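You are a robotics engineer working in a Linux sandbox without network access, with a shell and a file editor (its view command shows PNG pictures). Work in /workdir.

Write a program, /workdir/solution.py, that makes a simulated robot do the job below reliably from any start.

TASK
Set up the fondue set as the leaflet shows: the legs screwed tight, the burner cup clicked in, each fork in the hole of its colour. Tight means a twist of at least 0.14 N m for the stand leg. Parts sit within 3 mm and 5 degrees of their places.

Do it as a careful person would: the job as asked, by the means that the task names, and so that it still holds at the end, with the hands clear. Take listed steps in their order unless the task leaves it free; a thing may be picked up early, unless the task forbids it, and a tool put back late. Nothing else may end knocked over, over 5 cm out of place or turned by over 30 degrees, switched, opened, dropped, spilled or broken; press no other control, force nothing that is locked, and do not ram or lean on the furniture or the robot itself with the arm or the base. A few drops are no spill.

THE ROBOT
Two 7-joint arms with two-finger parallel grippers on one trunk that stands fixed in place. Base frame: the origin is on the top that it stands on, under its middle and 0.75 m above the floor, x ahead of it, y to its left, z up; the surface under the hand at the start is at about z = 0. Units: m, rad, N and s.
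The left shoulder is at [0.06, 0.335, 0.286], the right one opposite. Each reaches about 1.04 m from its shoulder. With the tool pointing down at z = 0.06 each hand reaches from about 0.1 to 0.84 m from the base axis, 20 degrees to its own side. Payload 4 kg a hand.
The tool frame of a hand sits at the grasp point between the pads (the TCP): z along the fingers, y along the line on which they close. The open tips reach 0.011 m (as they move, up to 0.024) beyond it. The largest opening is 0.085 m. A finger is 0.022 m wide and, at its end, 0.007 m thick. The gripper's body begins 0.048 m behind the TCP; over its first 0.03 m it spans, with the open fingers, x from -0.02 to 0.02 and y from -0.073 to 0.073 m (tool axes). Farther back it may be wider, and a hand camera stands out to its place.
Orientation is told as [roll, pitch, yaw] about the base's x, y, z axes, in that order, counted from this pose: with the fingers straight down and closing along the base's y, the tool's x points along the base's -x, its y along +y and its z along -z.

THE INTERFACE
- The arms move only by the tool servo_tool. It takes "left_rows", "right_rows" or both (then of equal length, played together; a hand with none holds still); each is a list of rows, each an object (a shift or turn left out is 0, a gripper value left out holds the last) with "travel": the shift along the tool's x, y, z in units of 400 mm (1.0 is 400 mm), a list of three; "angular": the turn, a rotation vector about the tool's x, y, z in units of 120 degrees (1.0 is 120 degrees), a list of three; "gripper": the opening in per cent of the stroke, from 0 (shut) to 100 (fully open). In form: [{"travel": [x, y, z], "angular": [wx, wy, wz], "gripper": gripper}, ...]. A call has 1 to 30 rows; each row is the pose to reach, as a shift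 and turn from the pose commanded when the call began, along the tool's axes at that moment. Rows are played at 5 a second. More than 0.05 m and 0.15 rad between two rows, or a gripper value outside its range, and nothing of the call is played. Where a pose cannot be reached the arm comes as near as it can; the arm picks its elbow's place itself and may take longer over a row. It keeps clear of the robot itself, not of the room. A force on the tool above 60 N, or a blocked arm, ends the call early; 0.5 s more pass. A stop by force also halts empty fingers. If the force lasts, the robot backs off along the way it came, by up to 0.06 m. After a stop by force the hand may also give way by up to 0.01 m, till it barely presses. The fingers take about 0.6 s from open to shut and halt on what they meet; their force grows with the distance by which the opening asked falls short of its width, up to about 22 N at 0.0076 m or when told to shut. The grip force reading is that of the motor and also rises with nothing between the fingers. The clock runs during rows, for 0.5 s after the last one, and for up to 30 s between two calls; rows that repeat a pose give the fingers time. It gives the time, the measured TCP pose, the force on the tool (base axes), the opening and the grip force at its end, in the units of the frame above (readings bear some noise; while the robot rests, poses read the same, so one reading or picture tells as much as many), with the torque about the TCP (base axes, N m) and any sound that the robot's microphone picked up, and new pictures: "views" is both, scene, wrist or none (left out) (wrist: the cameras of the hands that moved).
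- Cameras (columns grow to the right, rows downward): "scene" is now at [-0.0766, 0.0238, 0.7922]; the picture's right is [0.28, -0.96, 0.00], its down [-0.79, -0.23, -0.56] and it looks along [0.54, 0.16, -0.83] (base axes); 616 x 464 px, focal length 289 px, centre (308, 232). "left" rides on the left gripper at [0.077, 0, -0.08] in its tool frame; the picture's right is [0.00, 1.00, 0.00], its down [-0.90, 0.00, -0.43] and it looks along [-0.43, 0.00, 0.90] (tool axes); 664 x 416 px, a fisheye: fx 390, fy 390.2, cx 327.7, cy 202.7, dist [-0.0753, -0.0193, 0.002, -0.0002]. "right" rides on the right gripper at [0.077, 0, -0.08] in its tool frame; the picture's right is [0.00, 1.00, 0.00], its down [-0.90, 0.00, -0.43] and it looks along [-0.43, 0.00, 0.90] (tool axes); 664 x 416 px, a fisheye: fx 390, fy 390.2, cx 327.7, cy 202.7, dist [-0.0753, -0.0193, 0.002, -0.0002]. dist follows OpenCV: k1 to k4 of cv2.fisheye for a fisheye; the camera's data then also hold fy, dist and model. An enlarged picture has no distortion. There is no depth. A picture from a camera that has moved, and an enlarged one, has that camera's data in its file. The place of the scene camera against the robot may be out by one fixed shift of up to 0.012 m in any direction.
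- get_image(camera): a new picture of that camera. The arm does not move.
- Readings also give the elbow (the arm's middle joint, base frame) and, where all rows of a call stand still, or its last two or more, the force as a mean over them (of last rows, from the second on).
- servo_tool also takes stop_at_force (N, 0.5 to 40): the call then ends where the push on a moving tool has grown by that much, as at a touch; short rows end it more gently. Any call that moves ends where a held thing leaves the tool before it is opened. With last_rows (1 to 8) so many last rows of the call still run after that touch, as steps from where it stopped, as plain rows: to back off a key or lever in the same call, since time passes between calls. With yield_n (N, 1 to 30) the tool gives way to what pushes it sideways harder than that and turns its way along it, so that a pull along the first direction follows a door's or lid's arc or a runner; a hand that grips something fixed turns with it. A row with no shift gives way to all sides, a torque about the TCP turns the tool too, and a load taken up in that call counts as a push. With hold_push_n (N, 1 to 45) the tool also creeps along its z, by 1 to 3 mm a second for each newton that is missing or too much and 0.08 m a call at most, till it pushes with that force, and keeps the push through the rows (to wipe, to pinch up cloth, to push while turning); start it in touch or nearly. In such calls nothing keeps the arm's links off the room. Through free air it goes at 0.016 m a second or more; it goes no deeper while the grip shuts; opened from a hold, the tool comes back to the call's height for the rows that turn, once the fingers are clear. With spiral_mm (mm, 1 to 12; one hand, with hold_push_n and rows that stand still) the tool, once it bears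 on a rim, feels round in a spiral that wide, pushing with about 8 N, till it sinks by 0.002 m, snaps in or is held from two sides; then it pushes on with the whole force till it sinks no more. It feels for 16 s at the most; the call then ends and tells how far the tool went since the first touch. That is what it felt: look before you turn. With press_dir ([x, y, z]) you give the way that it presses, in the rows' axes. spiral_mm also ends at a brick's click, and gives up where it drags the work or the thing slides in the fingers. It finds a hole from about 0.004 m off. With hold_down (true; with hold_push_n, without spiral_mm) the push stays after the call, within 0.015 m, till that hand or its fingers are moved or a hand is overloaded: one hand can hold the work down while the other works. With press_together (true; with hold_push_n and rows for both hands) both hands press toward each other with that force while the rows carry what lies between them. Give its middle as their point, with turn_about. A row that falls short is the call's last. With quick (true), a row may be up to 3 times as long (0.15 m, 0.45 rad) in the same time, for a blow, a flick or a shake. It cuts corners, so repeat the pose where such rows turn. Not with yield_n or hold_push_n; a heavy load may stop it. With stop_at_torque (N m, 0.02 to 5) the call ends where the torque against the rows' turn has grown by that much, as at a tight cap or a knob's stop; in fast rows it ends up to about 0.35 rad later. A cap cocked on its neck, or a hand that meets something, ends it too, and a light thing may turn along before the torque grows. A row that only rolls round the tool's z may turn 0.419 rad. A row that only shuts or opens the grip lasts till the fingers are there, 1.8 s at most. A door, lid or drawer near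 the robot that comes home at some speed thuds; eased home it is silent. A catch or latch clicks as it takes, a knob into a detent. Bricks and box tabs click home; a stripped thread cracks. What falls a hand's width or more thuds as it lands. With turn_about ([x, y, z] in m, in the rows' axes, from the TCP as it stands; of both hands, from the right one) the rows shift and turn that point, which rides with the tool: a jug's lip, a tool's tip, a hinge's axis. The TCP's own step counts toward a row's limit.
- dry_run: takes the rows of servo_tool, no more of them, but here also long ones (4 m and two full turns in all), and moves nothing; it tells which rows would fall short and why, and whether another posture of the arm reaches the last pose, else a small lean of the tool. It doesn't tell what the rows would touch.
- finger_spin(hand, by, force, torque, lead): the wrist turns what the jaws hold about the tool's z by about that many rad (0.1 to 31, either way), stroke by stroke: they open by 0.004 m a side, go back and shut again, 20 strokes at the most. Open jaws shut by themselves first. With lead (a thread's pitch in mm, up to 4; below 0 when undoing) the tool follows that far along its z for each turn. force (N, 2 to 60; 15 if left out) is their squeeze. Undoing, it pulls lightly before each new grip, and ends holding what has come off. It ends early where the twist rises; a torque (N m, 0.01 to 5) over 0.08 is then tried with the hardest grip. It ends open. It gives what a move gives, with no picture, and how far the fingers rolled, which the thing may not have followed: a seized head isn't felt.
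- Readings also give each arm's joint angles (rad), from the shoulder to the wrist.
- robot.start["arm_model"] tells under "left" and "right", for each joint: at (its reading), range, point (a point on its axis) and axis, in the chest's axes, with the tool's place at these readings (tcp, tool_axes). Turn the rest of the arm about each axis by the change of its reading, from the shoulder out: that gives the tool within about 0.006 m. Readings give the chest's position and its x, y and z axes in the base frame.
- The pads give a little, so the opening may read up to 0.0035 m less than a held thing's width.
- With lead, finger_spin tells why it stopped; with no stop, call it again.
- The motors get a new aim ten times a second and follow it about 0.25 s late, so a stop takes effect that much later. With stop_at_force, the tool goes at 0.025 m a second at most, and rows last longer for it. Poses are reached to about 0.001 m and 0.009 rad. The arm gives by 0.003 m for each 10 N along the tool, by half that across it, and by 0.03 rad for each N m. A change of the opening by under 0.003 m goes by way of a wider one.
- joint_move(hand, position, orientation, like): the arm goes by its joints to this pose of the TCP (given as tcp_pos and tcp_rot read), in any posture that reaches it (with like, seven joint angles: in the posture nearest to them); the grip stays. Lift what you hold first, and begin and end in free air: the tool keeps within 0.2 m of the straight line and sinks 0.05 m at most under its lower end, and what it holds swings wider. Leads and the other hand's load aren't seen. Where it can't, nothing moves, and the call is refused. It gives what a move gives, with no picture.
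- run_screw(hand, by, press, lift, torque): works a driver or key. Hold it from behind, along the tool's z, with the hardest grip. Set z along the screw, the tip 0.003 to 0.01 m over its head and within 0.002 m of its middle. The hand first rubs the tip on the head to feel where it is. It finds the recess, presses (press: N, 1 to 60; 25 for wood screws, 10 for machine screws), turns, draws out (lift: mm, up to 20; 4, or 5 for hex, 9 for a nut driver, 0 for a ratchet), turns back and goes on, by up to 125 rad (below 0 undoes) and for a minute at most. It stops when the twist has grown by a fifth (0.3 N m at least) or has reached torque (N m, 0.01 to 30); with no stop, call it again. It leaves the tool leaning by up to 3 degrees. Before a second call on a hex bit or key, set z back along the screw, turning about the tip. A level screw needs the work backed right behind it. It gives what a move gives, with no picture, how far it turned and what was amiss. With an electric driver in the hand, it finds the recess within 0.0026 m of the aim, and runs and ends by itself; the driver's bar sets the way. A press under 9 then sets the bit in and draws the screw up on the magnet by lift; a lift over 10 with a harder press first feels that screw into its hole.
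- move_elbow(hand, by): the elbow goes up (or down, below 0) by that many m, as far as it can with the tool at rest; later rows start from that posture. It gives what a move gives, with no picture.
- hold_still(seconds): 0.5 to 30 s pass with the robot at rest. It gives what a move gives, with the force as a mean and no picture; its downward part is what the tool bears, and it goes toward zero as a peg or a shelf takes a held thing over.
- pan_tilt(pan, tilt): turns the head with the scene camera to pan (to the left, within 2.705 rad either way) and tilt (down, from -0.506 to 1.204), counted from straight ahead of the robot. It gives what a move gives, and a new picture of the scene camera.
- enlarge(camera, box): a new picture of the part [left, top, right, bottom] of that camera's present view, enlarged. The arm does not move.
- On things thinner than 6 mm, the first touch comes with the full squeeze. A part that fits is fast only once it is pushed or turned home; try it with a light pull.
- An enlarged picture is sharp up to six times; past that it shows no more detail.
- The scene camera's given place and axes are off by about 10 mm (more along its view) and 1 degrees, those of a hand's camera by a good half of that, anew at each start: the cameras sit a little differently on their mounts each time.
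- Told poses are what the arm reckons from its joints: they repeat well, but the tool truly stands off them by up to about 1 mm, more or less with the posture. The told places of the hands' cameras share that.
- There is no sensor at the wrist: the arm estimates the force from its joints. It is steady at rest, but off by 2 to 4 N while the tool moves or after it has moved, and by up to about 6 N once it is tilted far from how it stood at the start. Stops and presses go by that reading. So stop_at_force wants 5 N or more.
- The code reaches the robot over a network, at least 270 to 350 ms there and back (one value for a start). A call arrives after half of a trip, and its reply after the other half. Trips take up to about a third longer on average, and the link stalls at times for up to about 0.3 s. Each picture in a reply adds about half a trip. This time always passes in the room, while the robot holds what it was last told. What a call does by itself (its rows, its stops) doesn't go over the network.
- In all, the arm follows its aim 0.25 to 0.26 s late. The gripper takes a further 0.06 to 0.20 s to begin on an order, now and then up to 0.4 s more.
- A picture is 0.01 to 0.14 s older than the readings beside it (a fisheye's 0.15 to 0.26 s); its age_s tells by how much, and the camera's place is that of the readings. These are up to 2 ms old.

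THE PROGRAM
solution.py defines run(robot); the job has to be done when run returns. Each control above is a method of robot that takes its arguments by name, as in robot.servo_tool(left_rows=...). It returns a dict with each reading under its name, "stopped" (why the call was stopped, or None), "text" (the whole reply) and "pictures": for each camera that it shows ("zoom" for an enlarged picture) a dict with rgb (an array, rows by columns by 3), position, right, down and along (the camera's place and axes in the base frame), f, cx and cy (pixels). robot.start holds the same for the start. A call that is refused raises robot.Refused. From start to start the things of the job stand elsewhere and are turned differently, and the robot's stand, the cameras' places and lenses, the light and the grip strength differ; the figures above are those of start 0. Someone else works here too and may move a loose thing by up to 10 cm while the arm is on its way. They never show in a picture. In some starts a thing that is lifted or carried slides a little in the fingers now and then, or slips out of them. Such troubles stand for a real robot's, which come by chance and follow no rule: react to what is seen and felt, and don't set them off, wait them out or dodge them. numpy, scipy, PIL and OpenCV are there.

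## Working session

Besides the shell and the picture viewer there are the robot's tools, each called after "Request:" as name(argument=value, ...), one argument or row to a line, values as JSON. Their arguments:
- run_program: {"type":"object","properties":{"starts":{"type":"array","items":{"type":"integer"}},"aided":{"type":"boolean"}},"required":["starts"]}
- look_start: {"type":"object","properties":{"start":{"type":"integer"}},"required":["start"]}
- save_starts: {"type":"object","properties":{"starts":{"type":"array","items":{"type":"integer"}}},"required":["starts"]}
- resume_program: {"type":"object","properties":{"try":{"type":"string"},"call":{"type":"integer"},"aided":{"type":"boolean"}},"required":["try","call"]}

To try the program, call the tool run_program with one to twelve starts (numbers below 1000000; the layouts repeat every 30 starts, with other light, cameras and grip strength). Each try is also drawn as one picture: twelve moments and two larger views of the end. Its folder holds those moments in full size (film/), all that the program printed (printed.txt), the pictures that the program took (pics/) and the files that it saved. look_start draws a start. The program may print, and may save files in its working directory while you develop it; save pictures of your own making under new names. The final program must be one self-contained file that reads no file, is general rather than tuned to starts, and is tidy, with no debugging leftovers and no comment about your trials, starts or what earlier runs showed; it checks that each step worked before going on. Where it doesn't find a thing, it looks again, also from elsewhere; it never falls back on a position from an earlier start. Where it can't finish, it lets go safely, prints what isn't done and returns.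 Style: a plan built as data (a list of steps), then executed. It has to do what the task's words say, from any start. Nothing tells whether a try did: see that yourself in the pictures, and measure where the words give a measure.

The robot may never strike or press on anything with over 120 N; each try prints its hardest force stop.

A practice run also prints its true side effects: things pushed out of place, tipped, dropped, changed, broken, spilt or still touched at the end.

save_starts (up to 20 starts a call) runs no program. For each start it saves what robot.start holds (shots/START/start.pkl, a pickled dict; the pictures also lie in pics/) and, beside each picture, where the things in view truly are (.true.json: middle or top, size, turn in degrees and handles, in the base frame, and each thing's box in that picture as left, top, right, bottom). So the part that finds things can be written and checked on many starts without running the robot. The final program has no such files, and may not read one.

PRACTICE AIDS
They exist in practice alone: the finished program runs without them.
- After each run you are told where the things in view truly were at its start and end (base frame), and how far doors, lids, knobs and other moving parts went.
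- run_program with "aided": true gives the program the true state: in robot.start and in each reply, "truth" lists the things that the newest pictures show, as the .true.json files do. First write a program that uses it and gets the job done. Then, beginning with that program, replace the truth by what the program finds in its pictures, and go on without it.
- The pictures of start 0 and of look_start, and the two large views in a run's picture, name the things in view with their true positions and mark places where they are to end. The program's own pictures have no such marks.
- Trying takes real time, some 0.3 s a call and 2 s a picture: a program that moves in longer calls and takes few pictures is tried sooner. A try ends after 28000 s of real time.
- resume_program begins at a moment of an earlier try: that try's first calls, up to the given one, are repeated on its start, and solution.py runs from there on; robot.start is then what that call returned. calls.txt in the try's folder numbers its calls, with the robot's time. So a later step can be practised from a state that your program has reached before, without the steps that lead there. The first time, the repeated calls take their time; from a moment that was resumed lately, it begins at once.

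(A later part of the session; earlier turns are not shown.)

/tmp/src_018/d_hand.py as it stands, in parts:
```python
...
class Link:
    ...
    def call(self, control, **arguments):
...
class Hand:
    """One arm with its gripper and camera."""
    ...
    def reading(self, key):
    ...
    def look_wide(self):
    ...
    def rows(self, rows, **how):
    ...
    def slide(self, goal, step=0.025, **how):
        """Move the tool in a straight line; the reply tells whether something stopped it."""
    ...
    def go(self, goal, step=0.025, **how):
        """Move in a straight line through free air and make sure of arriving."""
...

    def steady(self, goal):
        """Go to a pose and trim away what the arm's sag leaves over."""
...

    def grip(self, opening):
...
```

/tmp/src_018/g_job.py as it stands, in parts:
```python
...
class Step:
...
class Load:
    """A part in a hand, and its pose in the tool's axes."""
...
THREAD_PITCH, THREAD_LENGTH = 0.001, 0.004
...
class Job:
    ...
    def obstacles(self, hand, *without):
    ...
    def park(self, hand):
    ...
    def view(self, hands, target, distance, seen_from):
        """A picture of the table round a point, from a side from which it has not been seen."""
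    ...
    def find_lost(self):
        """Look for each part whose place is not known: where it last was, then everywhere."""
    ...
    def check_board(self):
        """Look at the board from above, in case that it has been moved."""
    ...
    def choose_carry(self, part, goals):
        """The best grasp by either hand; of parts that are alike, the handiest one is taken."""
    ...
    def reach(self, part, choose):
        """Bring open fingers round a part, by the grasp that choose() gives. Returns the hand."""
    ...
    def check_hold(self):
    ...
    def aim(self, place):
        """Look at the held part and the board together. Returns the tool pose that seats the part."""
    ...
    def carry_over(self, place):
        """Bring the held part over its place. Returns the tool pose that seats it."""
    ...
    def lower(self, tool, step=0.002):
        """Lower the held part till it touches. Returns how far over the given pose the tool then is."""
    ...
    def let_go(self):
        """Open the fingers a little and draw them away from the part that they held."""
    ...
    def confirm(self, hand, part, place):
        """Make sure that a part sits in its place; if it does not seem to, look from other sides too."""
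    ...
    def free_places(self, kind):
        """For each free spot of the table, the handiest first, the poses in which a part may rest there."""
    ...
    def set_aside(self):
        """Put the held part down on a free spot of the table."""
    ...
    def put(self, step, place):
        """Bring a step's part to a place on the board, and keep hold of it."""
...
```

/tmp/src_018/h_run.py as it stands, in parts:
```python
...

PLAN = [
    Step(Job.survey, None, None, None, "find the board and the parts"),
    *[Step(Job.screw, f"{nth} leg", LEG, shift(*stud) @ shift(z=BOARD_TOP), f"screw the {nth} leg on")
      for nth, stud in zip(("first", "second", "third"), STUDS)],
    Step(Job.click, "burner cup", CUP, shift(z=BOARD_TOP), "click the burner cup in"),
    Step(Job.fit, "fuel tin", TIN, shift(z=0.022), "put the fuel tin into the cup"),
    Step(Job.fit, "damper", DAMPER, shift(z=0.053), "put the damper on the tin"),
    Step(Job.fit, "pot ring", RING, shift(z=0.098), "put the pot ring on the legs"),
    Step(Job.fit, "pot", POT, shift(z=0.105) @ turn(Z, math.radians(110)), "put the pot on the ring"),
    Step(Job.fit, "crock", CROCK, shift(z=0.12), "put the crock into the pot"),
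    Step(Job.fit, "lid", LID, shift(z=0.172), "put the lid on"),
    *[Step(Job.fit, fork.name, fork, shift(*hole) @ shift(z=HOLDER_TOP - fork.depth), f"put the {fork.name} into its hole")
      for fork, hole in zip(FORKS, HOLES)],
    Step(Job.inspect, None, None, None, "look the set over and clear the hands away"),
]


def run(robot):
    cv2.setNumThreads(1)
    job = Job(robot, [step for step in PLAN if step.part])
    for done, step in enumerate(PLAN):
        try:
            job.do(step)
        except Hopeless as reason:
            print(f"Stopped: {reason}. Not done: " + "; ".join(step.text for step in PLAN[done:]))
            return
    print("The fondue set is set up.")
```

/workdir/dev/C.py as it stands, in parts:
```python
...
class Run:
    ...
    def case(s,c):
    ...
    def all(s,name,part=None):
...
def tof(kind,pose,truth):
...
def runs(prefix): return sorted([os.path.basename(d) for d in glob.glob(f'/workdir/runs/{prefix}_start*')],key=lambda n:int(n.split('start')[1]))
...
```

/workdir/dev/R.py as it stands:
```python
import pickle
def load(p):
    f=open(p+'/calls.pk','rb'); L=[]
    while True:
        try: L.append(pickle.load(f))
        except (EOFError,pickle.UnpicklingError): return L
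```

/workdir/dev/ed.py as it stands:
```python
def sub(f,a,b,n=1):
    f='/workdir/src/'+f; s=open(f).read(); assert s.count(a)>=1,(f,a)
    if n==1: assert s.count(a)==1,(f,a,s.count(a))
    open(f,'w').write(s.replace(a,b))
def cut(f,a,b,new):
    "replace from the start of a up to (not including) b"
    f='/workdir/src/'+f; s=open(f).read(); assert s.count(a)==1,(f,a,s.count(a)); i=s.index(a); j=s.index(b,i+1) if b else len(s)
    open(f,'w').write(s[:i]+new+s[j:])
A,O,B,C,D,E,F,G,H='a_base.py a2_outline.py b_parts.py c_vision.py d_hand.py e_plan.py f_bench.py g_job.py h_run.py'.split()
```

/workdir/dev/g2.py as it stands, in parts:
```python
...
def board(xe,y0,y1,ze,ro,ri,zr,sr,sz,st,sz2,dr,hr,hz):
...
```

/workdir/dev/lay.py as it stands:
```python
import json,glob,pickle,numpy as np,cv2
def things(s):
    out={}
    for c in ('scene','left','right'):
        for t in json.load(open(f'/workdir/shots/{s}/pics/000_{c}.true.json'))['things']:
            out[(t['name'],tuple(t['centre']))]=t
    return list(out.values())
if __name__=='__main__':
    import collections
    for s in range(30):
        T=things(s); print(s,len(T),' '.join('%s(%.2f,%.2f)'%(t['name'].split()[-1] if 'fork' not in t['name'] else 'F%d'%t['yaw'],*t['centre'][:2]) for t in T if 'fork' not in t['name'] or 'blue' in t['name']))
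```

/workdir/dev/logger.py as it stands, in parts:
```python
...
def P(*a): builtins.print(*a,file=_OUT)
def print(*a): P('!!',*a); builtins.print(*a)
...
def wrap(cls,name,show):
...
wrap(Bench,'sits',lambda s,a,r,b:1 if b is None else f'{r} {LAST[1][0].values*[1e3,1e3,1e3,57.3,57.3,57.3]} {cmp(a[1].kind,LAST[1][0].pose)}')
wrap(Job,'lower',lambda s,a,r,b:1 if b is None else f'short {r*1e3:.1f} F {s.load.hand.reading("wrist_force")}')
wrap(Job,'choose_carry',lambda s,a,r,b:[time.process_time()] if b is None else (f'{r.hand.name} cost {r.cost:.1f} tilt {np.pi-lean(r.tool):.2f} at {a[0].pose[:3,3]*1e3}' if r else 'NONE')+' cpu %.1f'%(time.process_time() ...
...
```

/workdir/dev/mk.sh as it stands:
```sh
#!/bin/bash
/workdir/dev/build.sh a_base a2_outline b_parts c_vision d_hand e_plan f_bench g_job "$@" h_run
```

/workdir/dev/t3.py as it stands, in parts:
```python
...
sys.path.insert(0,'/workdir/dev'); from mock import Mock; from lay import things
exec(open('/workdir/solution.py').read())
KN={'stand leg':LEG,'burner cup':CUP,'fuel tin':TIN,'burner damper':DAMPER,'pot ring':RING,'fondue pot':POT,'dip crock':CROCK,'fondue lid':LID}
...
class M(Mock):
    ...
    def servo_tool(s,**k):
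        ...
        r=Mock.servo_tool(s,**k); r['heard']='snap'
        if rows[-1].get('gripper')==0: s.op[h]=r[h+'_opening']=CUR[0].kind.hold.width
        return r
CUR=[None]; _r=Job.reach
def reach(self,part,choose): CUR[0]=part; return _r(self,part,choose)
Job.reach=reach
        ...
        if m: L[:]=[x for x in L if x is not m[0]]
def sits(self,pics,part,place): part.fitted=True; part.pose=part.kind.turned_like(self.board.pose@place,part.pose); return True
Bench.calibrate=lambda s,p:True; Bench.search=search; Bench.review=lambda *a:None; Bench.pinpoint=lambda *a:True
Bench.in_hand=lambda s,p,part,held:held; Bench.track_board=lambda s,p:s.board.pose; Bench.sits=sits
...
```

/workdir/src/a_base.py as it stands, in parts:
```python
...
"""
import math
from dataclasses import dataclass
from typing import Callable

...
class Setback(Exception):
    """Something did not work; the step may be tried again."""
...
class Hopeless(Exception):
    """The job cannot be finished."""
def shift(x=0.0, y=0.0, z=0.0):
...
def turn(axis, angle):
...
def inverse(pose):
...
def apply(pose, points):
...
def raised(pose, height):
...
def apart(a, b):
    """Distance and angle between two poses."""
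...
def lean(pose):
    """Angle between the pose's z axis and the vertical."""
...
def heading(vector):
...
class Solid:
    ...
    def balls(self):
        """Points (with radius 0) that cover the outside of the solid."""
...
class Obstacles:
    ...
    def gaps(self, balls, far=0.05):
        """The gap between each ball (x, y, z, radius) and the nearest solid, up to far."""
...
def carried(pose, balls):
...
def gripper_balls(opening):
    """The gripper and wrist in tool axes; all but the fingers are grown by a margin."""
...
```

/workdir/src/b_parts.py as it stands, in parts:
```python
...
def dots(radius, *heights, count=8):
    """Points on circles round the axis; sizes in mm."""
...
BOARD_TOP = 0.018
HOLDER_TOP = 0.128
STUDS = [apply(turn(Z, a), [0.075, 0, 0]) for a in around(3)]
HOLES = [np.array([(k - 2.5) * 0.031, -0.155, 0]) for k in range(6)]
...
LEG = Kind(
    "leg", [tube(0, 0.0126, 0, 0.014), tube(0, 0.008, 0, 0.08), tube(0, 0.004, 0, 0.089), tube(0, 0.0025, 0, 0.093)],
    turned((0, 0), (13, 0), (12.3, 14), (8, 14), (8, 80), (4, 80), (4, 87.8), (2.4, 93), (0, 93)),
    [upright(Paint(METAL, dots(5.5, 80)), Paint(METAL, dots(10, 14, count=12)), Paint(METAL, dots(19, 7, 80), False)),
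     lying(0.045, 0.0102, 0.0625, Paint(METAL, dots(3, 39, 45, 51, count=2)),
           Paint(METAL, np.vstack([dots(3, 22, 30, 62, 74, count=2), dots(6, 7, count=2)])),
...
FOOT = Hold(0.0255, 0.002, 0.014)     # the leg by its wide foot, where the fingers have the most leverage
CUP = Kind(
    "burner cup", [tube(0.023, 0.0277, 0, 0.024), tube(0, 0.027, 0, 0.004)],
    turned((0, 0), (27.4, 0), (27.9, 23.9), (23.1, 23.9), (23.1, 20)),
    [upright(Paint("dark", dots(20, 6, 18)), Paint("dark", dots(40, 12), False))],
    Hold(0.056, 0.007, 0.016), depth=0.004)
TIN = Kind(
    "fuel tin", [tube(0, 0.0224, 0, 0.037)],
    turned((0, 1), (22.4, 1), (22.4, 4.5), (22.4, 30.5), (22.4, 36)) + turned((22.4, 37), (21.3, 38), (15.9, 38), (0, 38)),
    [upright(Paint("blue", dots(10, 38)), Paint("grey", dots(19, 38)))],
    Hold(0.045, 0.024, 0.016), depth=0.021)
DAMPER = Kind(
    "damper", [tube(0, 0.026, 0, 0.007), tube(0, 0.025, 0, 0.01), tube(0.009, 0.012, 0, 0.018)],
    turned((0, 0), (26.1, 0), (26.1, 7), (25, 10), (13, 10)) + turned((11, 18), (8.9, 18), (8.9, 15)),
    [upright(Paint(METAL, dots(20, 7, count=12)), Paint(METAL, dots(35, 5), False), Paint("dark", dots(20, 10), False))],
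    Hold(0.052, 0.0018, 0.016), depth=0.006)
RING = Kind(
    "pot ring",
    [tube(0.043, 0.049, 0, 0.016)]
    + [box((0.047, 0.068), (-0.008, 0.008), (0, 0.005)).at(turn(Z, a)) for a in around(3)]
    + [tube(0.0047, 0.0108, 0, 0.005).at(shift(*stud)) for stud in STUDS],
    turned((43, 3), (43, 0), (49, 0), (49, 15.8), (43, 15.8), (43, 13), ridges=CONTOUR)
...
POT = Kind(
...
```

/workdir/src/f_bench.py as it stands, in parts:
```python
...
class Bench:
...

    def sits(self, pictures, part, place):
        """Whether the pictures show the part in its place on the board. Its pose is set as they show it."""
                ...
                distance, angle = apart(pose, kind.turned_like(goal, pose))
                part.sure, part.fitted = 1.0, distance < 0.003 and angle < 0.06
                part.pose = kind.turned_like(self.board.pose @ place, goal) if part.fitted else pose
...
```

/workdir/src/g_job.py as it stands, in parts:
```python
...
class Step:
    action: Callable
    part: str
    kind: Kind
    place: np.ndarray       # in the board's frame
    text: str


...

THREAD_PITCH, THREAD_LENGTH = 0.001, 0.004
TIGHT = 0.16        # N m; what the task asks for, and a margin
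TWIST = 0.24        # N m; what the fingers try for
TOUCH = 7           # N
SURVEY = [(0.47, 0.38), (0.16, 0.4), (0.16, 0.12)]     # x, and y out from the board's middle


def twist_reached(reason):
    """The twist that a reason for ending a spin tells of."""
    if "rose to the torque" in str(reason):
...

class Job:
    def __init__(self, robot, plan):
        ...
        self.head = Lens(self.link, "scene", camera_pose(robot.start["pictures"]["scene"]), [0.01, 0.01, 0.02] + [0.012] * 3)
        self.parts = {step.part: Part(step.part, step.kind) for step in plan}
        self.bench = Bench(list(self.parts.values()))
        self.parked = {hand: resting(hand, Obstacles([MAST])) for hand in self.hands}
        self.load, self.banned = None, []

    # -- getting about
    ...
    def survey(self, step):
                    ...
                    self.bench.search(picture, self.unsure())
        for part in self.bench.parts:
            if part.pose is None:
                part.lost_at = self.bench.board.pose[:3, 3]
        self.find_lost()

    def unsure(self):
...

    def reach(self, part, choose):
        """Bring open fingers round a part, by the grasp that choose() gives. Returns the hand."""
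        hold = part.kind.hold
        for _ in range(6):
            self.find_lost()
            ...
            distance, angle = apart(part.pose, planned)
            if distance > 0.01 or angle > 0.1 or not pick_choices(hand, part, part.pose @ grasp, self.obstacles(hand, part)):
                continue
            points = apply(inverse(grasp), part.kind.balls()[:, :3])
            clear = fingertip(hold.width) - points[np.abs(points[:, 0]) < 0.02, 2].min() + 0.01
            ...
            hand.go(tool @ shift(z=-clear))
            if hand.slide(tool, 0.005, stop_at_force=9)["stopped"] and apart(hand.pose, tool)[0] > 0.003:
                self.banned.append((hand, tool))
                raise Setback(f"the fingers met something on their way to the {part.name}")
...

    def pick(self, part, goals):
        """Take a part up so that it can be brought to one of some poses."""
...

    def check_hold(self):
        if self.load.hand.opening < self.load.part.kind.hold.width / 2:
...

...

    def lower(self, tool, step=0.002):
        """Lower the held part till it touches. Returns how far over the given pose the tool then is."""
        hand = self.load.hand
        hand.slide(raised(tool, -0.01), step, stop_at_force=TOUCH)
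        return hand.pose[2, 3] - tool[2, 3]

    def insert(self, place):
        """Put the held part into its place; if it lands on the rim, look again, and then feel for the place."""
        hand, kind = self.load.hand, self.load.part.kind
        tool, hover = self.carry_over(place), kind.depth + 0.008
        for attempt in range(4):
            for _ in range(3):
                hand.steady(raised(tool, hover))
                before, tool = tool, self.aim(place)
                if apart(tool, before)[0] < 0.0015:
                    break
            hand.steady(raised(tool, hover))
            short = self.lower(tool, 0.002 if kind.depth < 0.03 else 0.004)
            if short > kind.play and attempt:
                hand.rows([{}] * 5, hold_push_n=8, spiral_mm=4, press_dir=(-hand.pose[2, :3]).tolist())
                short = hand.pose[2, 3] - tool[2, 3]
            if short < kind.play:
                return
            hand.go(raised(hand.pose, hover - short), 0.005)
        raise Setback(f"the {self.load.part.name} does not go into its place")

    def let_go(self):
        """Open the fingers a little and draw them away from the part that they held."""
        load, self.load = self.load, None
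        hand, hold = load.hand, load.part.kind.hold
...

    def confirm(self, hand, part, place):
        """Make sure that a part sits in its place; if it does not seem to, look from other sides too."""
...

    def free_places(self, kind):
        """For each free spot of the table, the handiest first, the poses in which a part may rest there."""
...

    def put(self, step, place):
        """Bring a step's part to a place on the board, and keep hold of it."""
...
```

```bash
cd /workdir/dev; cat > /tmp/e1.py <<'EOF'
from ed import *
cut(G,'THREAD_PITCH, THREAD_LENGTH','class Job:','''THREAD_PITCH, THREAD_LENGTH = 0.001, 0.004
TIGHT = 0.15        # N m; what the task asks for, and a margin
NIP_GRIP = 27       # N; with this grip on a leg's foot the fingers slip well above TIGHT, and spare the thread
FULL_SQUEEZE = 0.0076   # how far the opening asked falls short of a thing's width at the hardest grip
TOUCH, KNOCK = 7, 12    # N; the forces that end a move that is meant to touch, and one that is not
SURVEY = [(0.47, 0.38), (0.16, 0.4), (0.16, 0.12)]     # x, and y out from the board's middle


''')
sub(G,'''        self.parts = {step.part: Part(step.part, step.kind) for step in plan}
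''','''        self.steps = [step for step in plan if step.part]
        self.parts = {step.part: Part(step.part, step.kind) for step in self.steps}
''')
sub(G,'''        self.load, self.banned = None, []
''','''        self.load, self.banned, self.rolled = None, [], 0.0
''')
sub(G,'''        for part in self.bench.parts:
            if part.pose is None:
                part.lost_at = self.bench.board.pose[:3, 3]
        self.find_lost()
''','''        seen_from, holder = [], apply(self.bench.board.pose, np.mean(HOLES, axis=0) + HOLDER_TOP * Z)
        while not self.bench.read_holes(pictures):
            pictures.append(len(seen_from) < 3 and self.view(self.hands, holder, 0.13, seen_from))
            if not pictures[-1]:
                raise Setback("the colours of the holes cannot be made out")
        for part in self.bench.parts:
            if part.pose is None:
                part.lost_at = self.bench.board.pose[:3, 3]
        self.find_lost()
''')
sub(G,'''    def reach(self, part, choose):
        """Bring open fingers round a part, by the grasp that choose() gives. Returns the hand."""
        hold = part.kind.hold
''','''    def reach(self, part, hold, choose):
        """Bring open fingers round a part, by the grasp that choose() gives. Returns the hand."""
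''')
sub(G,'''            if distance > 0.01 or angle > 0.1 or not pick_choices(hand, part, part.pose @ grasp, self.obstacles(hand, part)):
                continue
''','''            if distance > 0.01 or angle > 0.1:
                continue
            if not pick_choices(hand, part, hold, part.pose @ grasp, self.obstacles(hand, part)):
                continue
''')
sub(G,'''            if hand.slide(tool, 0.005, stop_at_force=9)["stopped"] and apart(hand.pose, tool)[0] > 0.003:
''','''            if not hand.ease(tool, 9):
''')
cut(G,'    def pick(self, part, goals):','    def check_hold(self):','''    def clasp(self, part, hold, choose):
        """Close the fingers on a part. Returns the hand."""
        hand = self.reach(part, hold, choose)
        tool = hand.pose
        hand.grip(0)
        if abs(hand.opening - hold.width) > 0.003:
            self.banned.append((hand, tool))
            if hand.opening < hold.width / 2:
                part.lose()
            hand.grip(hold.width + hold.slack)
            raise Setback(f"the fingers did not close on the {part.name}")
        return hand

    def take(self, part, goals):
        """Take hold of a part so that it can be brought to one of the poses that goals() gives."""
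        hand = self.clasp(part, part.kind.hold, lambda: self.choose_carry(part, goals()))
        self.load = Load(hand, part, inverse(hand.pose) @ part.pose)
        return hand

    def pick(self, part, goals):
        """Take hold of a part and lift it."""
        hand = self.take(part, goals)
        tool, rise = hand.pose, rise_from(part.kind, part.pose)
        if part.kind in FORKS:
            self.bench.spent += part.solids()[len(part.kind.solids):]
        part.pose = None
        came = hand.ease(raised(tool, 0.015), KNOCK)
        self.check_hold()
        if not came:
            self.let_go()
            raise Setback(f"the {part.name} does not come up")
        hand.go(raised(tool, rise), 0.015)
        self.check_hold()

''')
cut(G,'    def lower(self, tool, step=0.002):','    def let_go(self):','''    def lower(self, tool, step=0.002):
        """Lower the held part till it touches. Returns how far over the given pose the tool then is."""
        hand = self.load.hand
        hand.slide(raised(hand.pose, tool[2, 3] - hand.pose[2, 3] - 0.01), step, stop_at_force=TOUCH)
        return hand.pose[2, 3] - tool[2, 3]

    def insert(self, place):
        """Put the held part into its place; if it lands on the rim, look again, or feel for the place."""
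        hand, kind = self.load.hand, self.load.part.kind
        tool, hover = self.carry_over(place), kind.depth + 0.008
        step = 0.002 if kind.depth < 0.03 else 0.004
        for attempt in range(4):
            for _ in range(3):
                if not hand.ease(raised(tool, hover), KNOCK):
                    raise Setback(f"the {self.load.part.name} met something over its place")
                before, tool = tool, self.aim(place)
                if apart(tool, before)[0] < 0.0015:
                    break
            hand.steady(raised(tool, hover))
            short = self.lower(tool, step)
            if short > kind.play and (attempt or kind in FORKS):
                hand.rows([{}] * 5, hold_push_n=8, spiral_mm=4, press_dir=(-hand.pose[2, :3]).tolist())
                short = self.lower(tool, step)
            self.check_hold()
            if short < kind.play or not hand.ease(raised(hand.pose, hover - short), KNOCK):
                return
        raise Setback(f"the {self.load.part.name} does not go into its place")

''')
cut(G,'    def confirm(self, hand, part, place):','    def free_places','''    def confirm(self, hand, part, place, leeway=0.003):
        """Make sure that a part sits in its place; if it does not seem to, look from other sides too."""
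        points, seen_from = carried(part.pose, part.kind.balls())[:, :3], [hand.pose]
        picture = hand.look_wide()
        while picture and not self.bench.sits([picture, hand.look(points)], part, place, leeway):
            picture = len(seen_from) < 3 and self.view([hand], points.mean(0), 0.17, seen_from)
        if not part.fitted:
            if not part.sure:
                part.lose()
            raise Setback(f"the {part.name} does not sit in its place")

''')
cut(G,'    def put(self, step, place):',None,'''    def put(self, part, place):
        """Bring a part to a place on the board, and keep hold of it."""
        def goals():
            return part.kind.turns(self.bench.board.pose @ place)

        part.fitted = False
        try:
            self.pick(part, goals)
        except Awkward:
            self.pick(part, lambda: sum(self.free_places(part.kind)[:24:4], []))
            self.set_aside()
            self.pick(part, goals)
        self.insert(place)

    def fit(self, step):
        """Put a part into its place."""
        part = self.parts[step.part]
        self.put(part, step.place)
        self.confirm(self.let_go(), part, step.place)

    def plant(self, step):
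        """Put a fork into its hole. One that hangs in the hole is not drawn out, as its tines would catch."""
        part, place = self.parts[step.part], shift(*self.bench.holes[step.kind]) @ step.place
        if part.pose is not None and lean(part.pose) < 0.3:
            hand = self.take(part, lambda: [part.pose])
            self.lower(raised(hand.pose, place[2, 3] - part.pose[2, 3]))
        else:
            self.put(part, place)
        self.confirm(self.let_go(), part, place, 0.005)

    def click(self, step):
        """Put a part in and press it till it clicks."""
        part = self.parts[step.part]
        self.link.heard.clear()
        self.put(part, step.place)
        hand = self.load.hand
        for force in (15, 30):
            if "snap" not in self.link.heard:
                hand.rows([{}] * 8, hold_push_n=force, press_dir=(-hand.pose[2, :3]).tolist())
        clicked = "snap" in self.link.heard
        self.confirm(self.let_go(), part, step.place)
        if not clicked:
            raise Setback(f"the {part.name} did not click")

    def stand(self, step):
        """Stand a leg on its stud."""
        part, place = self.parts[step.part], raised(step.place, THREAD_LENGTH)
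        self.put(part, place)
        self.confirm(self.let_go(), part, place, 0.005)
        self.rolled = 0.0

    def cheapest_grasp(self, choices, part):
        return cheapest([choice for hand in self.hands for choice in choices(hand, part, self.obstacles(hand, part))])

    def screw(self, step):
        """Spin a leg down its thread, till the twist rises or it has had more than all its turns."""
        part, turns = self.parts[step.part], 2 * math.pi * THREAD_LENGTH / THREAD_PITCH
        if not part.fitted:
            self.stand(step)
        hand = self.clasp(part, part.kind.hold, lambda: self.cheapest_grasp(spin_choices, part))
        for _ in range(8):
            reply = self.link.call("finger_spin", hand=hand.name, by=float(np.clip(turns + 6 - self.rolled, 3, 31)),
                                   force=22, torque=0.2, lead=1000 * THREAD_PITCH)
            self.rolled += reply["fingers rolled"]
            if self.rolled > turns + (-1 if reply["stopped"] else 5):
                break
        hand.go(backed(hand.pose), 0.012)
        self.rolled -= 2 * math.pi
        self.confirm(hand, part, step.place)

    def tighten(self, step):
        """Take a leg by its foot and swing the hand round it, till the twist is felt and the fingers slip."""
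        part = self.parts[step.part]
        if not part.fitted:
            self.screw(step)
        hand = self.clasp(part, FOOT, lambda: self.cheapest_grasp(nip_choices, part))
        squeeze = FULL_SQUEEZE * NIP_GRIP / float(hand.reading("grasp_force"))
        tool, felt = hand.pose, 0
        swung = part.pose @ turn(Z, -NIP) @ inverse(part.pose) @ tool
        for _ in range(6):
            hand.grip(FOOT.width - squeeze)
            felt += bool(hand.slide(swung, stop_at_torque=TIGHT)["stopped"])
            hand.slide(swung)
            hand.grip(FOOT.width + FOOT.slack)
            hand.go(tool)
            if felt == 2:
                break
        hand.go(backed(tool), 0.012)
        self.confirm(hand, part, step.place)
        if felt < 2:
            part.fitted = False
            raise Setback(f"the {part.name} did not come tight")

    def inspect(self, step):
        """Look the set over from several sides, and put back what has left its place."""
        doubtful, seen_from = [done for done in self.steps if done.kind in (LID, *FORKS)], []
        places = {done.part: inverse(self.bench.board.pose) @ self.parts[done.part].pose for done in doubtful}
        while doubtful and len(seen_from) < 4:
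            picture = self.view(self.hands, apply(self.bench.board.pose, [0, -0.09, 0.15]), 0.17, seen_from)
            if picture is None:
                break
            doubtful = [done for done in doubtful
                        if not self.bench.sits([picture], self.parts[done.part], places[done.part], 0.005)]
        for done in doubtful:
            print(f"The {done.part} has left its place.")
            self.do(done)

    def withdraw(self, step=None):
        """Clear both hands away."""
        for hand in self.hands:
            self.park(hand)

    # -- when something has gone wrong

    def recover(self):
        """Get back to empty hands in free air."""
        if load := self.load:
            hand, part = load.hand, load.part
            hand.grip(0)
            pose = hand.pose @ load.held
            if hand.opening < part.kind.hold.width / 2:
                part.pose, self.load = pose, None
                part.lose()
            elif hand.ease(raised(hand.pose, max(rise_from(part.kind, pose), 0)), KNOCK):
                self.set_aside()
            else:
                self.let_go()
        for hand in self.hands:
            gap = self.obstacles(hand).gaps(carried(hand.pose, gripper_balls(hand.opening))).min()
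            if hand.pose[2, 3] < TRAVEL_HEIGHT + 0.02 or gap < 0.015:
                hand.ease(backed(hand.pose), 15)

    def do(self, step):
        """Carry a step out; after a setback, begin it anew."""
        for attempt in range(6):
            try:
                if attempt:
                    self.recover()
                    if attempt > 1 and self.bench.holes:
                        self.check_board()
                step.action(self, step)
                self.banned.clear()
                return
            except Setback as setback:
                print(f"Setback ({step.text}): {setback}.")
        raise Hopeless("it failed too often")

    def give_up(self):
        """Put down what is held, on a free spot or else right where it is, and clear the hands away."""
        with suppress(Setback, Hopeless):
            self.recover()
        with suppress(Setback):
            if self.load:
                self.lower(shift(), 0.004)
                self.let_go()
            self.withdraw()
''')
sub(A,'import math\n','import math\nfrom contextlib import suppress\n')
sub(D,'''    def steady(self, goal):''','''    def ease(self, goal, force):
        """Move slowly in a straight line near other things. False if one of them stopped the tool."""
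        return not self.slide(goal, 0.005, stop_at_force=force)["stopped"] or apart(self.pose, goal)[0] < 0.003

    def steady(self, goal):''')
sub(F,'def sits(self, pictures, part, place):','def sits(self, pictures, part, place, leeway):')
sub(F,'distance < 0.003 and angle < 0.06','distance < leeway and angle < 0.06')
cut(H,'PLAN = [',None,'''PLAN = [
    Step(Job.survey, "find the board and the parts"),
    *[Step(action, f"{verb} the {nth} leg", f"{nth} leg", LEG, shift(*stud) @ shift(z=BOARD_TOP))
      for nth, stud in zip(("first", "second", "third"), STUDS)
      for action, verb in ((Job.stand, "put on"), (Job.screw, "screw down"), (Job.tighten, "tighten"))],
    Step(Job.click, "click the burner cup in", "burner cup", CUP, shift(z=BOARD_TOP)),
    Step(Job.fit, "put the fuel tin into the cup", "fuel tin", TIN, shift(z=0.022)),
    Step(Job.fit, "put the damper on the tin", "damper", DAMPER, shift(z=0.053)),
    Step(Job.fit, "put the pot ring on the legs", "pot ring", RING, shift(z=0.098)),
    Step(Job.fit, "put the pot on the ring", "pot", POT, shift(z=0.105) @ turn(Z, math.radians(110))),
    Step(Job.fit, "put the crock into the pot", "crock", CROCK, shift(z=0.12)),
    Step(Job.fit, "put the lid on", "lid", LID, shift(z=0.172)),
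    *[Step(Job.plant, f"put the {kind.name} into its hole", kind.name, kind, shift(z=HOLDER_TOP - kind.depth))
      for kind in FORKS],
    Step(Job.inspect, "look the set over"),
    Step(Job.withdraw, "clear the hands away"),
]


def run(robot):
    cv2.setNumThreads(1)
    job = Job(robot, PLAN)
    for done, step in enumerate(PLAN):
        try:
            job.do(step)
        except Hopeless as reason:
            job.give_up()
            print(f"Stopped: {reason}. Not done: " + "; ".join(step.text for step in PLAN[done:]) + ".")
            return
    print("The fondue set is set up.")
''')
sub(G,'''    action: Callable
    part: str
    kind: Kind
    place: np.ndarray       # in the board's frame
    text: str
''','''    action: Callable
    text: str
    part: str = None
    kind: Kind = None
    place: np.ndarray = None    # in the board's frame; for a fork, from its hole
''')
EOF
python3 - <<'EOF'
import sys; sys.path.insert(0,'/workdir/dev'); exec(open('/tmp/e1.py').read())
EOF
grep -n "twist_reached\|TWIST\|best_spin" ../src/*.py; python3 - <<'EOF'
import sys; sys.path.insert(0,'/workdir/dev')
import pickle,glob
f=open('/workdir/runs/018_start4/calls.pk','rb'); pickle.load(f)
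while True:
    n,c,k,r=pickle.load(f)
    if c=='finger_spin': print({a:v for a,v in r.items() if a not in('text','truth','cams')}); break
EOF
```

```text
{'stopped': None, 'clock': 175.7, 'left_tcp_pos': [0.4998, 0.3298, 0.6801], 'left_tcp_rot': [-0.005, 0.998, 3.136], 'left_wrist_force': [0.6, 0.2, 0.3], 'left_mean force': [0.8, 0.18, 0.22], 'left_ft_torque': [-0.26, -0.17, -0.17], 'left_opening': 0.0851, 'left_grasp_force': 0.1, 'left_joint angles': [0.014, -0.229, 0.012, 1.293, 0.003, 1.079, 0.002], 'left_elbow': [-0.0351, 0.3369, 0.696], 'right_tcp_pos': [0.4705, -0.0605, 0.0808], 'right_tcp_rot': [0.005, -0.009, 0.077], 'right_wrist_force': [-0.8, 1.0, -0.9], 'right_mean force': [-0.76, 1.11, -0.63], 'right_ft_torque': [-0.12, -0.12, 0.05], 'right_opening': 0.0253, 'right_grasp_force': 0.1, 'right_joint angles': [1.082, 0.812, 0.838, 1.695, -0.723, 0.962, -3.033], 'right_elbow': [0.2109, -0.061, 0.5719], 'chest position': [0.0001, -0.0002, 0.2858], 'chest axes': [[1.0, 0.0, 0.0], [0.0, 1.0, 0.0], [0.0, 0.0, 1.0]], 'head pan, tilt': [-0.091, 1.086], 'fingers rolled': 15.882, 'strokes': 6}
```

```bash
cd /workdir/dev; cat > /tmp/e2.py <<'EOF'
from ed import *
sub(G,'''    def put(self, part, place):''','''    def place(self, step):
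        return shift(*self.bench.holes.get(step.kind, np.zeros(3))) @ step.place

    def put(self, part, place):''')
sub(G,'self.parts[step.part], shift(*self.bench.holes[step.kind]) @ step.place','self.parts[step.part], self.place(step)')
sub(G,'''        places = {done.part: inverse(self.bench.board.pose) @ self.parts[done.part].pose for done in doubtful}
''','')
sub(G,'''            doubtful = [done for done in doubtful
                        if not self.bench.sits([picture], self.parts[done.part], places[done.part], 0.005)]
''','''            doubtful = [done for done in doubtful
                        if not self.bench.sits([picture], self.parts[done.part], self.place(done), 0.005)]
''')
sub(G,'''    def cheapest_grasp(self''','''    def on_stud(self, step):
        """Whether a step's leg stands on its stud, screwed down or not."""
        self.find_lost()
        part = self.parts[step.part]
        part.fitted = apart(part.pose, self.bench.board.pose @ step.place)[0] < 0.008 and lean(part.pose) < 0.2
        return part.fitted

    def cheapest_grasp(self''')
sub(G,'''        if not part.fitted:
            self.stand(step)
''','''        if not self.on_stud(step):
            self.stand(step)
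''')
sub(G,'''        if not part.fitted:
            self.screw(step)
''','''        if not self.on_stud(step):
            self.screw(step)
''')
sub(G,'''            part.fitted = False
            raise Setback(f"the {part.name} did not come tight")''','''            raise Setback(f"the {part.name} did not come tight")''')
sub(G,'''        self.rolled -= 2 * math.pi
''','''        self.rolled = min(self.rolled, turns) - 2 * math.pi     # a repeated step gives it one more turn at least
''')
EOF
python3 - <<'EOF'
import sys; sys.path.insert(0,'/workdir/dev'); exec(open('/tmp/e2.py').read())
s=open('t3.py').read()
s=s.replace("def reach(self,part,choose): CUR[0]=part; return _r(self,part,choose)","def reach(self,part,hold,choose): CUR[0]=hold; return _r(self,part,hold,choose)")
s=s.replace("s.op[h]=r[h+'_opening']=CUR[0].kind.hold.width","s.op[h]=r[h+'_opening']=CUR[0].width\n        r[h+'_grasp_force']=30\n        if 'stop_at_torque' in k: r['stopped']='torque'")
s=s.replace("def sits(self,pics,part,place):","def sits(self,pics,part,place,leeway):")
s=s.replace("Bench.calibrate=","def rh(s,p): s.holes=dict(zip(FORKS,HOLES)); return True\nBench.read_holes=rh; Bench.find_board=fb\nBench.calibrate=")
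open('t3.py','w').write(s)
s=open('logger.py').read()
s=s.replace("wrap(Job,'lower'","wrap(Bench,'read_holes',lambda s,a,r,b:1 if b is None else f'{r} '+' '.join('%s:%.0f'%(k.name[:3],v[0]*1e3) for k,v in s.holes.items()))\n"
"def _legs():\n    return ' '.join('%s %s z%.1f'%(t['name'][-4:],t['yaw'],t['centre'][2]*1e3) for t in TRUTH.get('now') or [] if t['name'] in('stand leg','fondue base'))\n"
"wrap(Job,'confirm',lambda s,a,r,b:1 if b is None else (_legs() if a[1].kind is LEG else ''))\n"
"wrap(Job,'cheapest_grasp',lambda s,a,r,b:[time.process_time()] if b is None else (f'{r.hand.name} cost {r.cost:.1f} tilt {np.pi-lean(r.tool):.2f}' if r else 'NONE')+' cpu %.1f'%(time.process_time()-b[0]))\n"
"_gr=Hand.grip\ndef _g(self,o):\n    r=_gr(self,o)\n    if self.reading('grasp_force')>3 and abs(self.opening-FOOT.width)<.003: P('   grip #%d %.4f -> %.4f %.1f N'%(_N[0],o,self.opening,self.reading('grasp_force')))\n    return r\nHand.grip=_g\n"
"wrap(Job,'lower'")
open('logger.py','w').write(s)
EOF
grep -n "find_board" t3.py; ./mk.sh logger; export OMP_NUM_THREADS=1 OPENBLAS_NUM_THREADS=1; time python3 t3.py a 3 0; grep "cheapest_grasp" /tmp/outa.txt
```

```text
33:Bench.read_holes=rh; Bench.find_board=fb
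start 3 16: Traceback (most recent call last):
  File "/workdir/dev/t3.py", line 38, in <module>
    builtins.print('start',s,len(T),end=': '); run(m); builtins.print('   t %.0f calls %d cpu %.0f'%(m.t,m.n,time.process_time()-t0),flush=True)
                                               ~~~^^^
  File "<string>", line 2129, in run
  File "<string>", line 2096, in _d
  File "<string>", line 2000, in do
  File "<string>", line 1584, in survey
  File "<string>", line 1574, in find_board
  File "/workdir/dev/t3.py", line 22, in fb
    t=[t for t in T if t['name']=='fondue base'][0]; self.board.pose=shift(t['centre'][0],t['centre'][1]+.0425); self.room=room(self.board.pose); self.leaflet.pose=self.board.pose@shift(.13,-.03); return True
      ~~~~~~~~~~~~~~~~~~~~~~~~~~~~~~~~~~~~~~~~~~^^^
IndexError: list index out of range

real	0m0.551s
user	0m0.399s
sys	0m0.067s
```

```bash
cd /workdir/dev; sed -i 's/; Bench.find_board=fb//' t3.py; export OMP_NUM_THREADS=1 OPENBLAS_NUM_THREADS=1; time python3 t3.py a 3 0; grep "cheapest_grasp" /tmp/outa.txt
```

```text
start 3 16: The fondue set is set up.
   t 1656 calls 380 cpu 25
start 0 16: The fondue set is set up.
   t 1637 calls 367 cpu 30
   cheapest_grasp #41 left cost 0.2 tilt 0.00 cpu 0.2 
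   cheapest_grasp #54 left cost 1.2 tilt 0.55 cpu 0.4 
   cheapest_grasp #100 left cost 0.3 tilt 0.00 cpu 0.2 
   cheapest_grasp #113 left cost 1.3 tilt 0.55 cpu 0.6 
   cheapest_grasp #161 right cost 0.3 tilt 0.00 cpu 0.3 
   cheapest_grasp #174 left cost 1.3 tilt 0.55 cpu 0.2 
   cheapest_grasp #574 right cost 0.2 tilt 0.00 cpu 0.2 
   cheapest_grasp #587 right cost 1.2 tilt 0.55 cpu 0.5 
   cheapest_grasp #635 left cost 0.3 tilt 0.00 cpu 0.2 
   cheapest_grasp #648 left cost 1.3 tilt 0.55 cpu 0.5 
   cheapest_grasp #696 left cost 0.3 tilt 0.00 cpu 0.3 
   cheapest_grasp #709 right cost 1.3 tilt 0.55 cpu 0.2 
real	0m56.610s
user	0m56.241s
sys	0m0.093s
```

```bash
cd /workdir/dev; export OMP_NUM_THREADS=1 OPENBLAS_NUM_THREADS=1; cp ../solution.py /tmp/sol_mock.py; sed "s#/workdir/solution.py#/tmp/sol_mock.py#" t3.py > t3b.py; nohup python3 t3b.py b $(seq 0 29) > /tmp/mockb.txt 2>&1 &
cd /workdir/dev; cat C.py
```

```text
# replay of logged Bench calls
import os,sys; os.environ['OMP_NUM_THREADS']='1'; os.environ['OPENBLAS_NUM_THREADS']='1'
sys.path.insert(0,'/workdir/dev')
from S import *
from R import load
from PIL import Image
cv2.setNumThreads(1)
KINDS={'first leg':LEG,'second leg':LEG,'third leg':LEG,**{k.name:k for k in [CUP,TIN,DAMPER,RING,POT,CROCK,LID,*FORKS]}}
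_TN={'leg':'stand leg','damper':'burner damper','pot':'fondue pot','crock':'dip crock','lid':'fondue lid'}
class Run:
    def __init__(s,name):
        s.name=name; s.dir=f'/workdir/runs/{name}'; L=load(s.dir); s.start=L[0]; s.calls={r[0]:r for r in L[1:]}
        for c,p in s.start['pictures'].items(): p['rgb']=np.array(Image.open(glob.glob(f'{s.dir}/pics/000_{c}.png')[0]).convert('RGB'))
        s.files=dict(zip([r[0] for r in L[1:] if r[1]=='enlarge'],sorted(glob.glob(s.dir+'/pics/*_zoom.png'),key=lambda f:int(os.path.basename(f).split('_')[0]))))
        s.cases=[]; f=open(s.dir+'/cases.pk','rb')
        while True:
            try: s.cases.append(pickle.load(f))
            except (EOFError,pickle.UnpicklingError): break
    def pic(s,e,LN):
        _,n,lens,carrier,opening,mount,wood,fingers=e
        d=dict(s.calls[n][3]['cams']['zoom']); d['rgb']=np.array(Image.open(s.files[n]).convert('RGB'))
        LN[lens].mount.values=mount.copy(); LN[lens].wood=wood
        p=Picture(d,LN[lens],carrier,opening); p.fingers=[Solid(*f) for f in fingers]; p.n=n; p.truth=s.calls[n][3].get('truth'); return p
    def case(s,c):
        name,n,parts,args,truth=c; LN=lenses(s.start)
        b=Bench([Part(nm,KINDS[nm],*rest) for nm,*rest in parts[2:]]); b.board.pose=parts[0][1]; b.leaflet.pose=parts[1][1]; b.room=room(b.board.pose)
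        def dec(x):
            if isinstance(x,tuple) and x[0]=='pic': return s.pic(x,LN)
            if isinstance(x,tuple) and x[0]=='part': return [p for p in b.parts if p.name==x[1]][0]
            if isinstance(x,list): return [dec(y) for y in x]
            return x
        return b,dec(args),truth
    def get(s,name,n): return s.case([c for c in s.cases if c[0]==name and c[1]==n][0])
    def all(s,name,part=None):
        return [c for c in s.cases if c[0]==name and (part is None or any(isinstance(a,tuple) and a[0]=='part' and part in a[1] for a in c[3]))]
def tof(kind,pose,truth):
    b=kind.balls()[:,:3]; c=(b.max(0)+b.min(0))/2
    if kind in FORKS: c=np.array([0,0,.0885])
    name=_TN.get(kind.name,kind.name.replace(' fork',' fondue fork'))
    ts=[t for t in truth or [] if t['name']==name]
    if not ts or pose is None: return None,np.full(3,np.nan)
    cs=[apply(pose@turn(Z,a),c) for a in (around(3) if kind is RING else [0])]
    t,c=min(((t,c) for t in ts for c in cs),key=lambda tc:np.linalg.norm(tc[0]['centre']-tc[1]))
    return t,(c-t['centre'])*1e3
def runs(prefix): return sorted([os.path.basename(d) for d in glob.glob(f'/workdir/runs/{prefix}_start*')],key=lambda n:int(n.split('start')[1]))
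def save(ims,path='/tmp/v.png',cols=3,size=520):
    ims=[cv2.resize(i,(size,size),interpolation=cv2.INTER_AREA) for i in ims]
    while len(ims)%cols: ims.append(np.zeros_like(ims[0]))
    Image.fromarray(np.vstack([np.hstack(ims[i:i+cols]) for i in range(0,len(ims),cols)])).save(path)
```

```bash
cd /workdir/dev; head -20 S.py; cat > t_rep1.py <<'EOF'
from C import *
import time
for rn in runs('018'):
    r=Run(rn)
    cal=r.all('calibrate'); b,a,t=r.case(cal[-1]); pics=a[0]
    b.calibrate(pics)
    for p in pics: p.lens.wood=None
    ok=b.read_holes(pics)
    discs = apply(b.board.pose, np.array(HOLES)[:, None] + dots(10, 1000 * HOLDER_TOP, count=16))
    sh=np.max([[p.share(f.rests[0].paint[0], discs) for f in FORKS] for p in pics],axis=0)
    print(rn,len(pics),ok,[round(v[0]*1e3) for v in b.holes.values()],np.round(np.diag(sh),2),'off',np.round((sh-np.diag(np.diag(sh))).max(),2))
EOF
python3 t_rep1.py
```

```text
import sys; sys.path.insert(0,'/workdir/dev')
from V import *
from lay import things
for f in ('f_bench',): exec(open(f'/workdir/src/{f}.py').read())
KN={'stand leg':LEG,'burner cup':CUP,'fuel tin':TIN,'burner damper':DAMPER,'pot ring':RING,'fondue pot':POT,'dip crock':CROCK,'fondue lid':LID}
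def truth_pose(t):
    k=KN.get(t["name"]) or FORKS[FORK_COLOURS.index(t["name"].split()[0])]; c=np.array(t['centre']); yaw=np.radians(t['yaw'])
    if k in FORKS: return k,shift(*c)@turn(Z,yaw)@turn(X,-np.radians(t['tilt']))@shift(z=-0.0885)
    T=shift(c[0],c[1],t['foot_top_z'][0])@turn(Z,yaw)
    if k is POT: T=T@shift(-0.032)
    if k is RING: T=T@turn(Z,np.pi/2)@shift(-0.0185)
    return k,T
STARTS=(0,3,5,8,10,12,16,19,20,24,27,29)
def survey(s,tags=('survey',)):
    D=pickle.load(open(f'/workdir/runs/016_start{s}/log.pkl','rb')); LN=lenses(shot(s))
    for n,l in LN.items(): l.mount=Guess(D['mounts'][n],[.005]*3+[.01]*3)
    pics=[Picture(e['data'],LN[e['lens']],e['carrier'],e['opening']) for e in D['log'] if e['tag'] in tags]
    T={}
    for e in D['log']:
        for t in e['truth'] or []: T[t['name'],tuple(t['centre'])]=t
018_start0 4 True [-78, -46, -16, 16, 46, 78] [1. 1. 1. 1. 1. 1.] off 0.5
018_start1 4 True [-78, -46, -16, 16, 46, 78] [1. 1. 1. 1. 1. 1.] off 0.5
018_start2 4 True [-78, -46, -16, 16, 46, 78] [1. 1. 1. 1. 1. 1.] off 0.5
018_start4 4 True [-78, -46, -16, 16, 46, 78] [1. 1. 1. 1. 1. 1.] off 0.5
018_start5 4 True [-78, -46, -16, 16, 46, 78] [1. 1. 1. 1. 1. 1.] off 0.5
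018_start7 4 True [-78, -46, -16, 16, 46, 78] [1. 1. 1. 1. 1. 1.] off 0.5
018_start8 4 True [-78, -46, -16, 16, 46, 78] [1. 1. 1. 1. 1. 1.] off 0.5
018_start9 4 True [-78, -46, -16, 16, 46, 78] [1. 1. 1. 1. 1. 1.] off 0.5
018_start10 4 True [-78, -46, -16, 16, 46, 78] [1. 1. 1. 1. 1. 1.] off 0.5
018_start11 4 True [-78, -46, -16, 16, 46, 78] [1. 1. 1. 1. 1. 1.] off 0.5
018_start12 4 True [-78, -46, -16, 16, 46, 78] [1. 1. 1. 1. 1. 1.] off 0.5
018_start25 4 True [-78, -46, -16, 16, 46, 78] [1. 1. 1. 1. 1. 1.] off 0.5
```

```bash
cd /workdir/dev; cat > t_rep2.py <<'EOF'
from C import *
import time
def yawerr(kind,pose,t):
    if t is None or not kind is POT: return ''
    return 'yaw %.1f'%((np.degrees(heading(pose[:,0]))-t['yaw']+180)%360-180)
for rn in runs('018'):
    r=Run(rn); out=[]
    # survey searches chained
    ss=[c for c in r.all('search') if c[1]<45]
    b,a,t=r.case(ss[0]); T={}
    t0=time.process_time()
    for c in ss:
        b2,a2,t=r.case(c); b.board.pose=b2.board.pose; b.leaflet.pose=b2.leaflet.pose; b.room=b2.room
        b.search(a2[0],[p for p in b.parts if p.sure<0.75])
        for x in a2[0].truth or []: T[x['name'],tuple(x['centre'])]=x
        if c is not ss[-1] and all(p.sure>=.75 for p in b.parts): break
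    for p in b.parts:
        tt,e=tof(p.kind,p.pose,list(T.values()))
        if p.pose is None or np.linalg.norm(e)>4 or p.sure<.75 or p.kind is POT: out.append(f'[{p.name} {p.sure:.2f} {np.round(e)} {yawerr(p.kind,p.pose,tt) if p.pose is not None else ""}]')
    print(rn,'survey %.0fs'%(time.process_time()-t0),*out); out=[]
    for c in r.all('review'):
        b,a,t=r.case(c); before={p:p.pose for p in b.parts}
        b.review(*a); p=a[1]; tt,e=tof(p.kind,p.pose,t)
        moved=[q.name for q in b.parts if before[q] is not None and (q.pose is None or np.linalg.norm((q.pose-before[q])[:3,3])>.008)]
        if p.pose is None or np.linalg.norm(e)>4 or p.kind is POT or moved or p.sure<.6: out.append(f'[#{c[1]} {p.name} {p.sure:.2f} {np.round(e)} {yawerr(p.kind,p.pose,tt) if p.pose is not None else ""} {moved or ""}]')
    print('   review',*out); out=[]
    for c in r.all('sits','pot'):
        b,a,t=r.case(c)
        if a[1].kind is not POT: continue
        ok=b.sits(*a,0.003); tt,e=tof(POT,a[1].pose,t)
        print('   sits pot',ok,'true yaw',tt and tt['yaw'],'board',round(np.degrees(heading(b.board.pose[:,0])),1),'seen',round(np.degrees(heading(a[1].pose[:,0])),1))
EOF
timeout 570 python3 t_rep2.py; cat /tmp/mockb.txt
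```

```text
018_start0 survey 5s [pot 0.91 [ 0.  1. -1.] yaw 0.3]
   review [#299 pot 1.00 [-0.  1. -1.] yaw -0.2 ] [#579 blue fork 0.00 [nan nan nan]  ['blue fork']]
   sits pot True true yaw 111.0 board -0.1 seen 109.9
018_start1 survey 6s [pot 0.95 [ 1.  0. -1.] yaw -0.1]
   review [#307 pot 0.97 [ 0. -0. -1.] yaw 0.4 ]
   sits pot True true yaw 110.0 board -0.0 seen 110.0
018_start2 survey 7s [third leg 0.73 [ 0. -0. -1.] ] [pot 0.98 [ 1.  0. -1.] yaw -0.2]
   review [#328 pot 0.77 [-1.  0. -1.] yaw -0.2 ]
   sits pot True true yaw 110.0 board -0.2 seen 109.8
018_start4 survey 5s [pot 0.92 [-0.  1. -1.] yaw -0.2]
   review
018_start5 survey 8s [first leg 0.70 [ 2. -1. -1.] ] [pot 0.97 [-0.  1. -1.] yaw 0.5]
   review [#305 pot 0.97 [-0.  0. -1.] yaw 0.1 ] [#393 red fork 0.80 [ 0. -0. -0.]  ['white fork']]
   sits pot True true yaw 107.0 board -0.2 seen 109.8
018_start7 survey 4s [pot 0.97 [ 1.  1. -1.] yaw -0.4]
   review [#225 damper 0.89 [-0.  1.  0.]  ['damper']] [#288 pot 0.99 [ 0.  1. -1.] yaw -0.4 ]
   sits pot True true yaw 108.0 board -0.8 seen 109.2
018_start8 survey 5s [pot 0.96 [-1. -0. -1.] yaw 1.2]
   review [#292 pot 0.99 [ 0. -0. -1.] yaw 0.3 ] [#359 lid 0.99 [-0.  0. -1.]  ['lid']] [#469 green fork 0.73 [-1. -0. -0.]  ['white fork']]
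   sits pot True true yaw 110.0 board -0.2 seen 109.8
018_start9 survey 5s [pot 1.00 [-0. -1. -1.] yaw 0.2]
   review [#320 pot 0.99 [-0. -0. -1.] yaw -0.1 ] [#325 pot 0.97 [-0.  0. -1.] yaw -0.1 ]
   sits pot True true yaw 111.0 board -0.6 seen 109.4
018_start10 survey 7s [damper 0.71 [1. 0. 0.] ] [pot 0.92 [ 1.  1. -1.] yaw 0.7] [red fork 0.66 [ 4.  0. -0.] ] [yellow fork 0.62 [ 2. -0. -0.] ] [purple fork 0.70 [ 3. -0. -0.] ]
   review [#172 burner cup 0.55 [-1.  1.  0.]  ] [#318 pot 0.99 [ 1.  0. -1.] yaw -0.0 ] [#321 pot 0.93 [ 0.  0. -1.] yaw 0.1 ] [#409 red fork 0.51 [ 0.  0. -0.]  ] [#441 yellow fork 0.52 [-0.  1. -0.]  ] [#506 blue fork 0.53 [ 0.  1. -0.]  ]
   sits pot True true yaw 111.0 board 0.3 seen 110.3
018_start11 survey 6s [pot 0.94 [ 0. -1. -1.] yaw 0.5]
   review [#293 pot 0.99 [ 0. -1. -1.] yaw 0.0 ]
   sits pot True true yaw 110.0 board 0.1 seen 110.1
018_start12 survey 6s [pot 0.95 [ 1. -1. -1.] yaw -0.1]
   review [#286 pot 0.97 [-0. -0. -1.] yaw 0.5 ] [#289 pot 0.94 [ 0.  0. -1.] yaw -0.7 ] [#538 purple fork 0.59 [ 0.  0. -0.]  ] [#541 purple fork 0.78 [-0.  1. -0.]  ['purple fork']]
   sits pot False true yaw 59.0 board 0.1 seen 59.2
018_start25 survey 7s [pot 0.98 [-0. -1. -1.] yaw -0.3]
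   review [#284 pot 0.91 [-1. -1. -1.] yaw 0.3 ] [#287 pot 0.92 [-0. -0. -1.] yaw -0.4 ] [#290 pot 0.90 [-0. -1. -1.] yaw 0.3 ]
   sits pot False true yaw 79.0 board 0.2 seen 78.6
start 0 16: The fondue set is set up.
   t 1637 calls 367 cpu 30
start 1 16: The fondue set is set up.
   t 1661 calls 374 cpu 31
start 2 16: The fondue set is set up.
   t 1675 calls 386 cpu 31
start 3 16: The fondue set is set up.
   t 1656 calls 380 cpu 25
```

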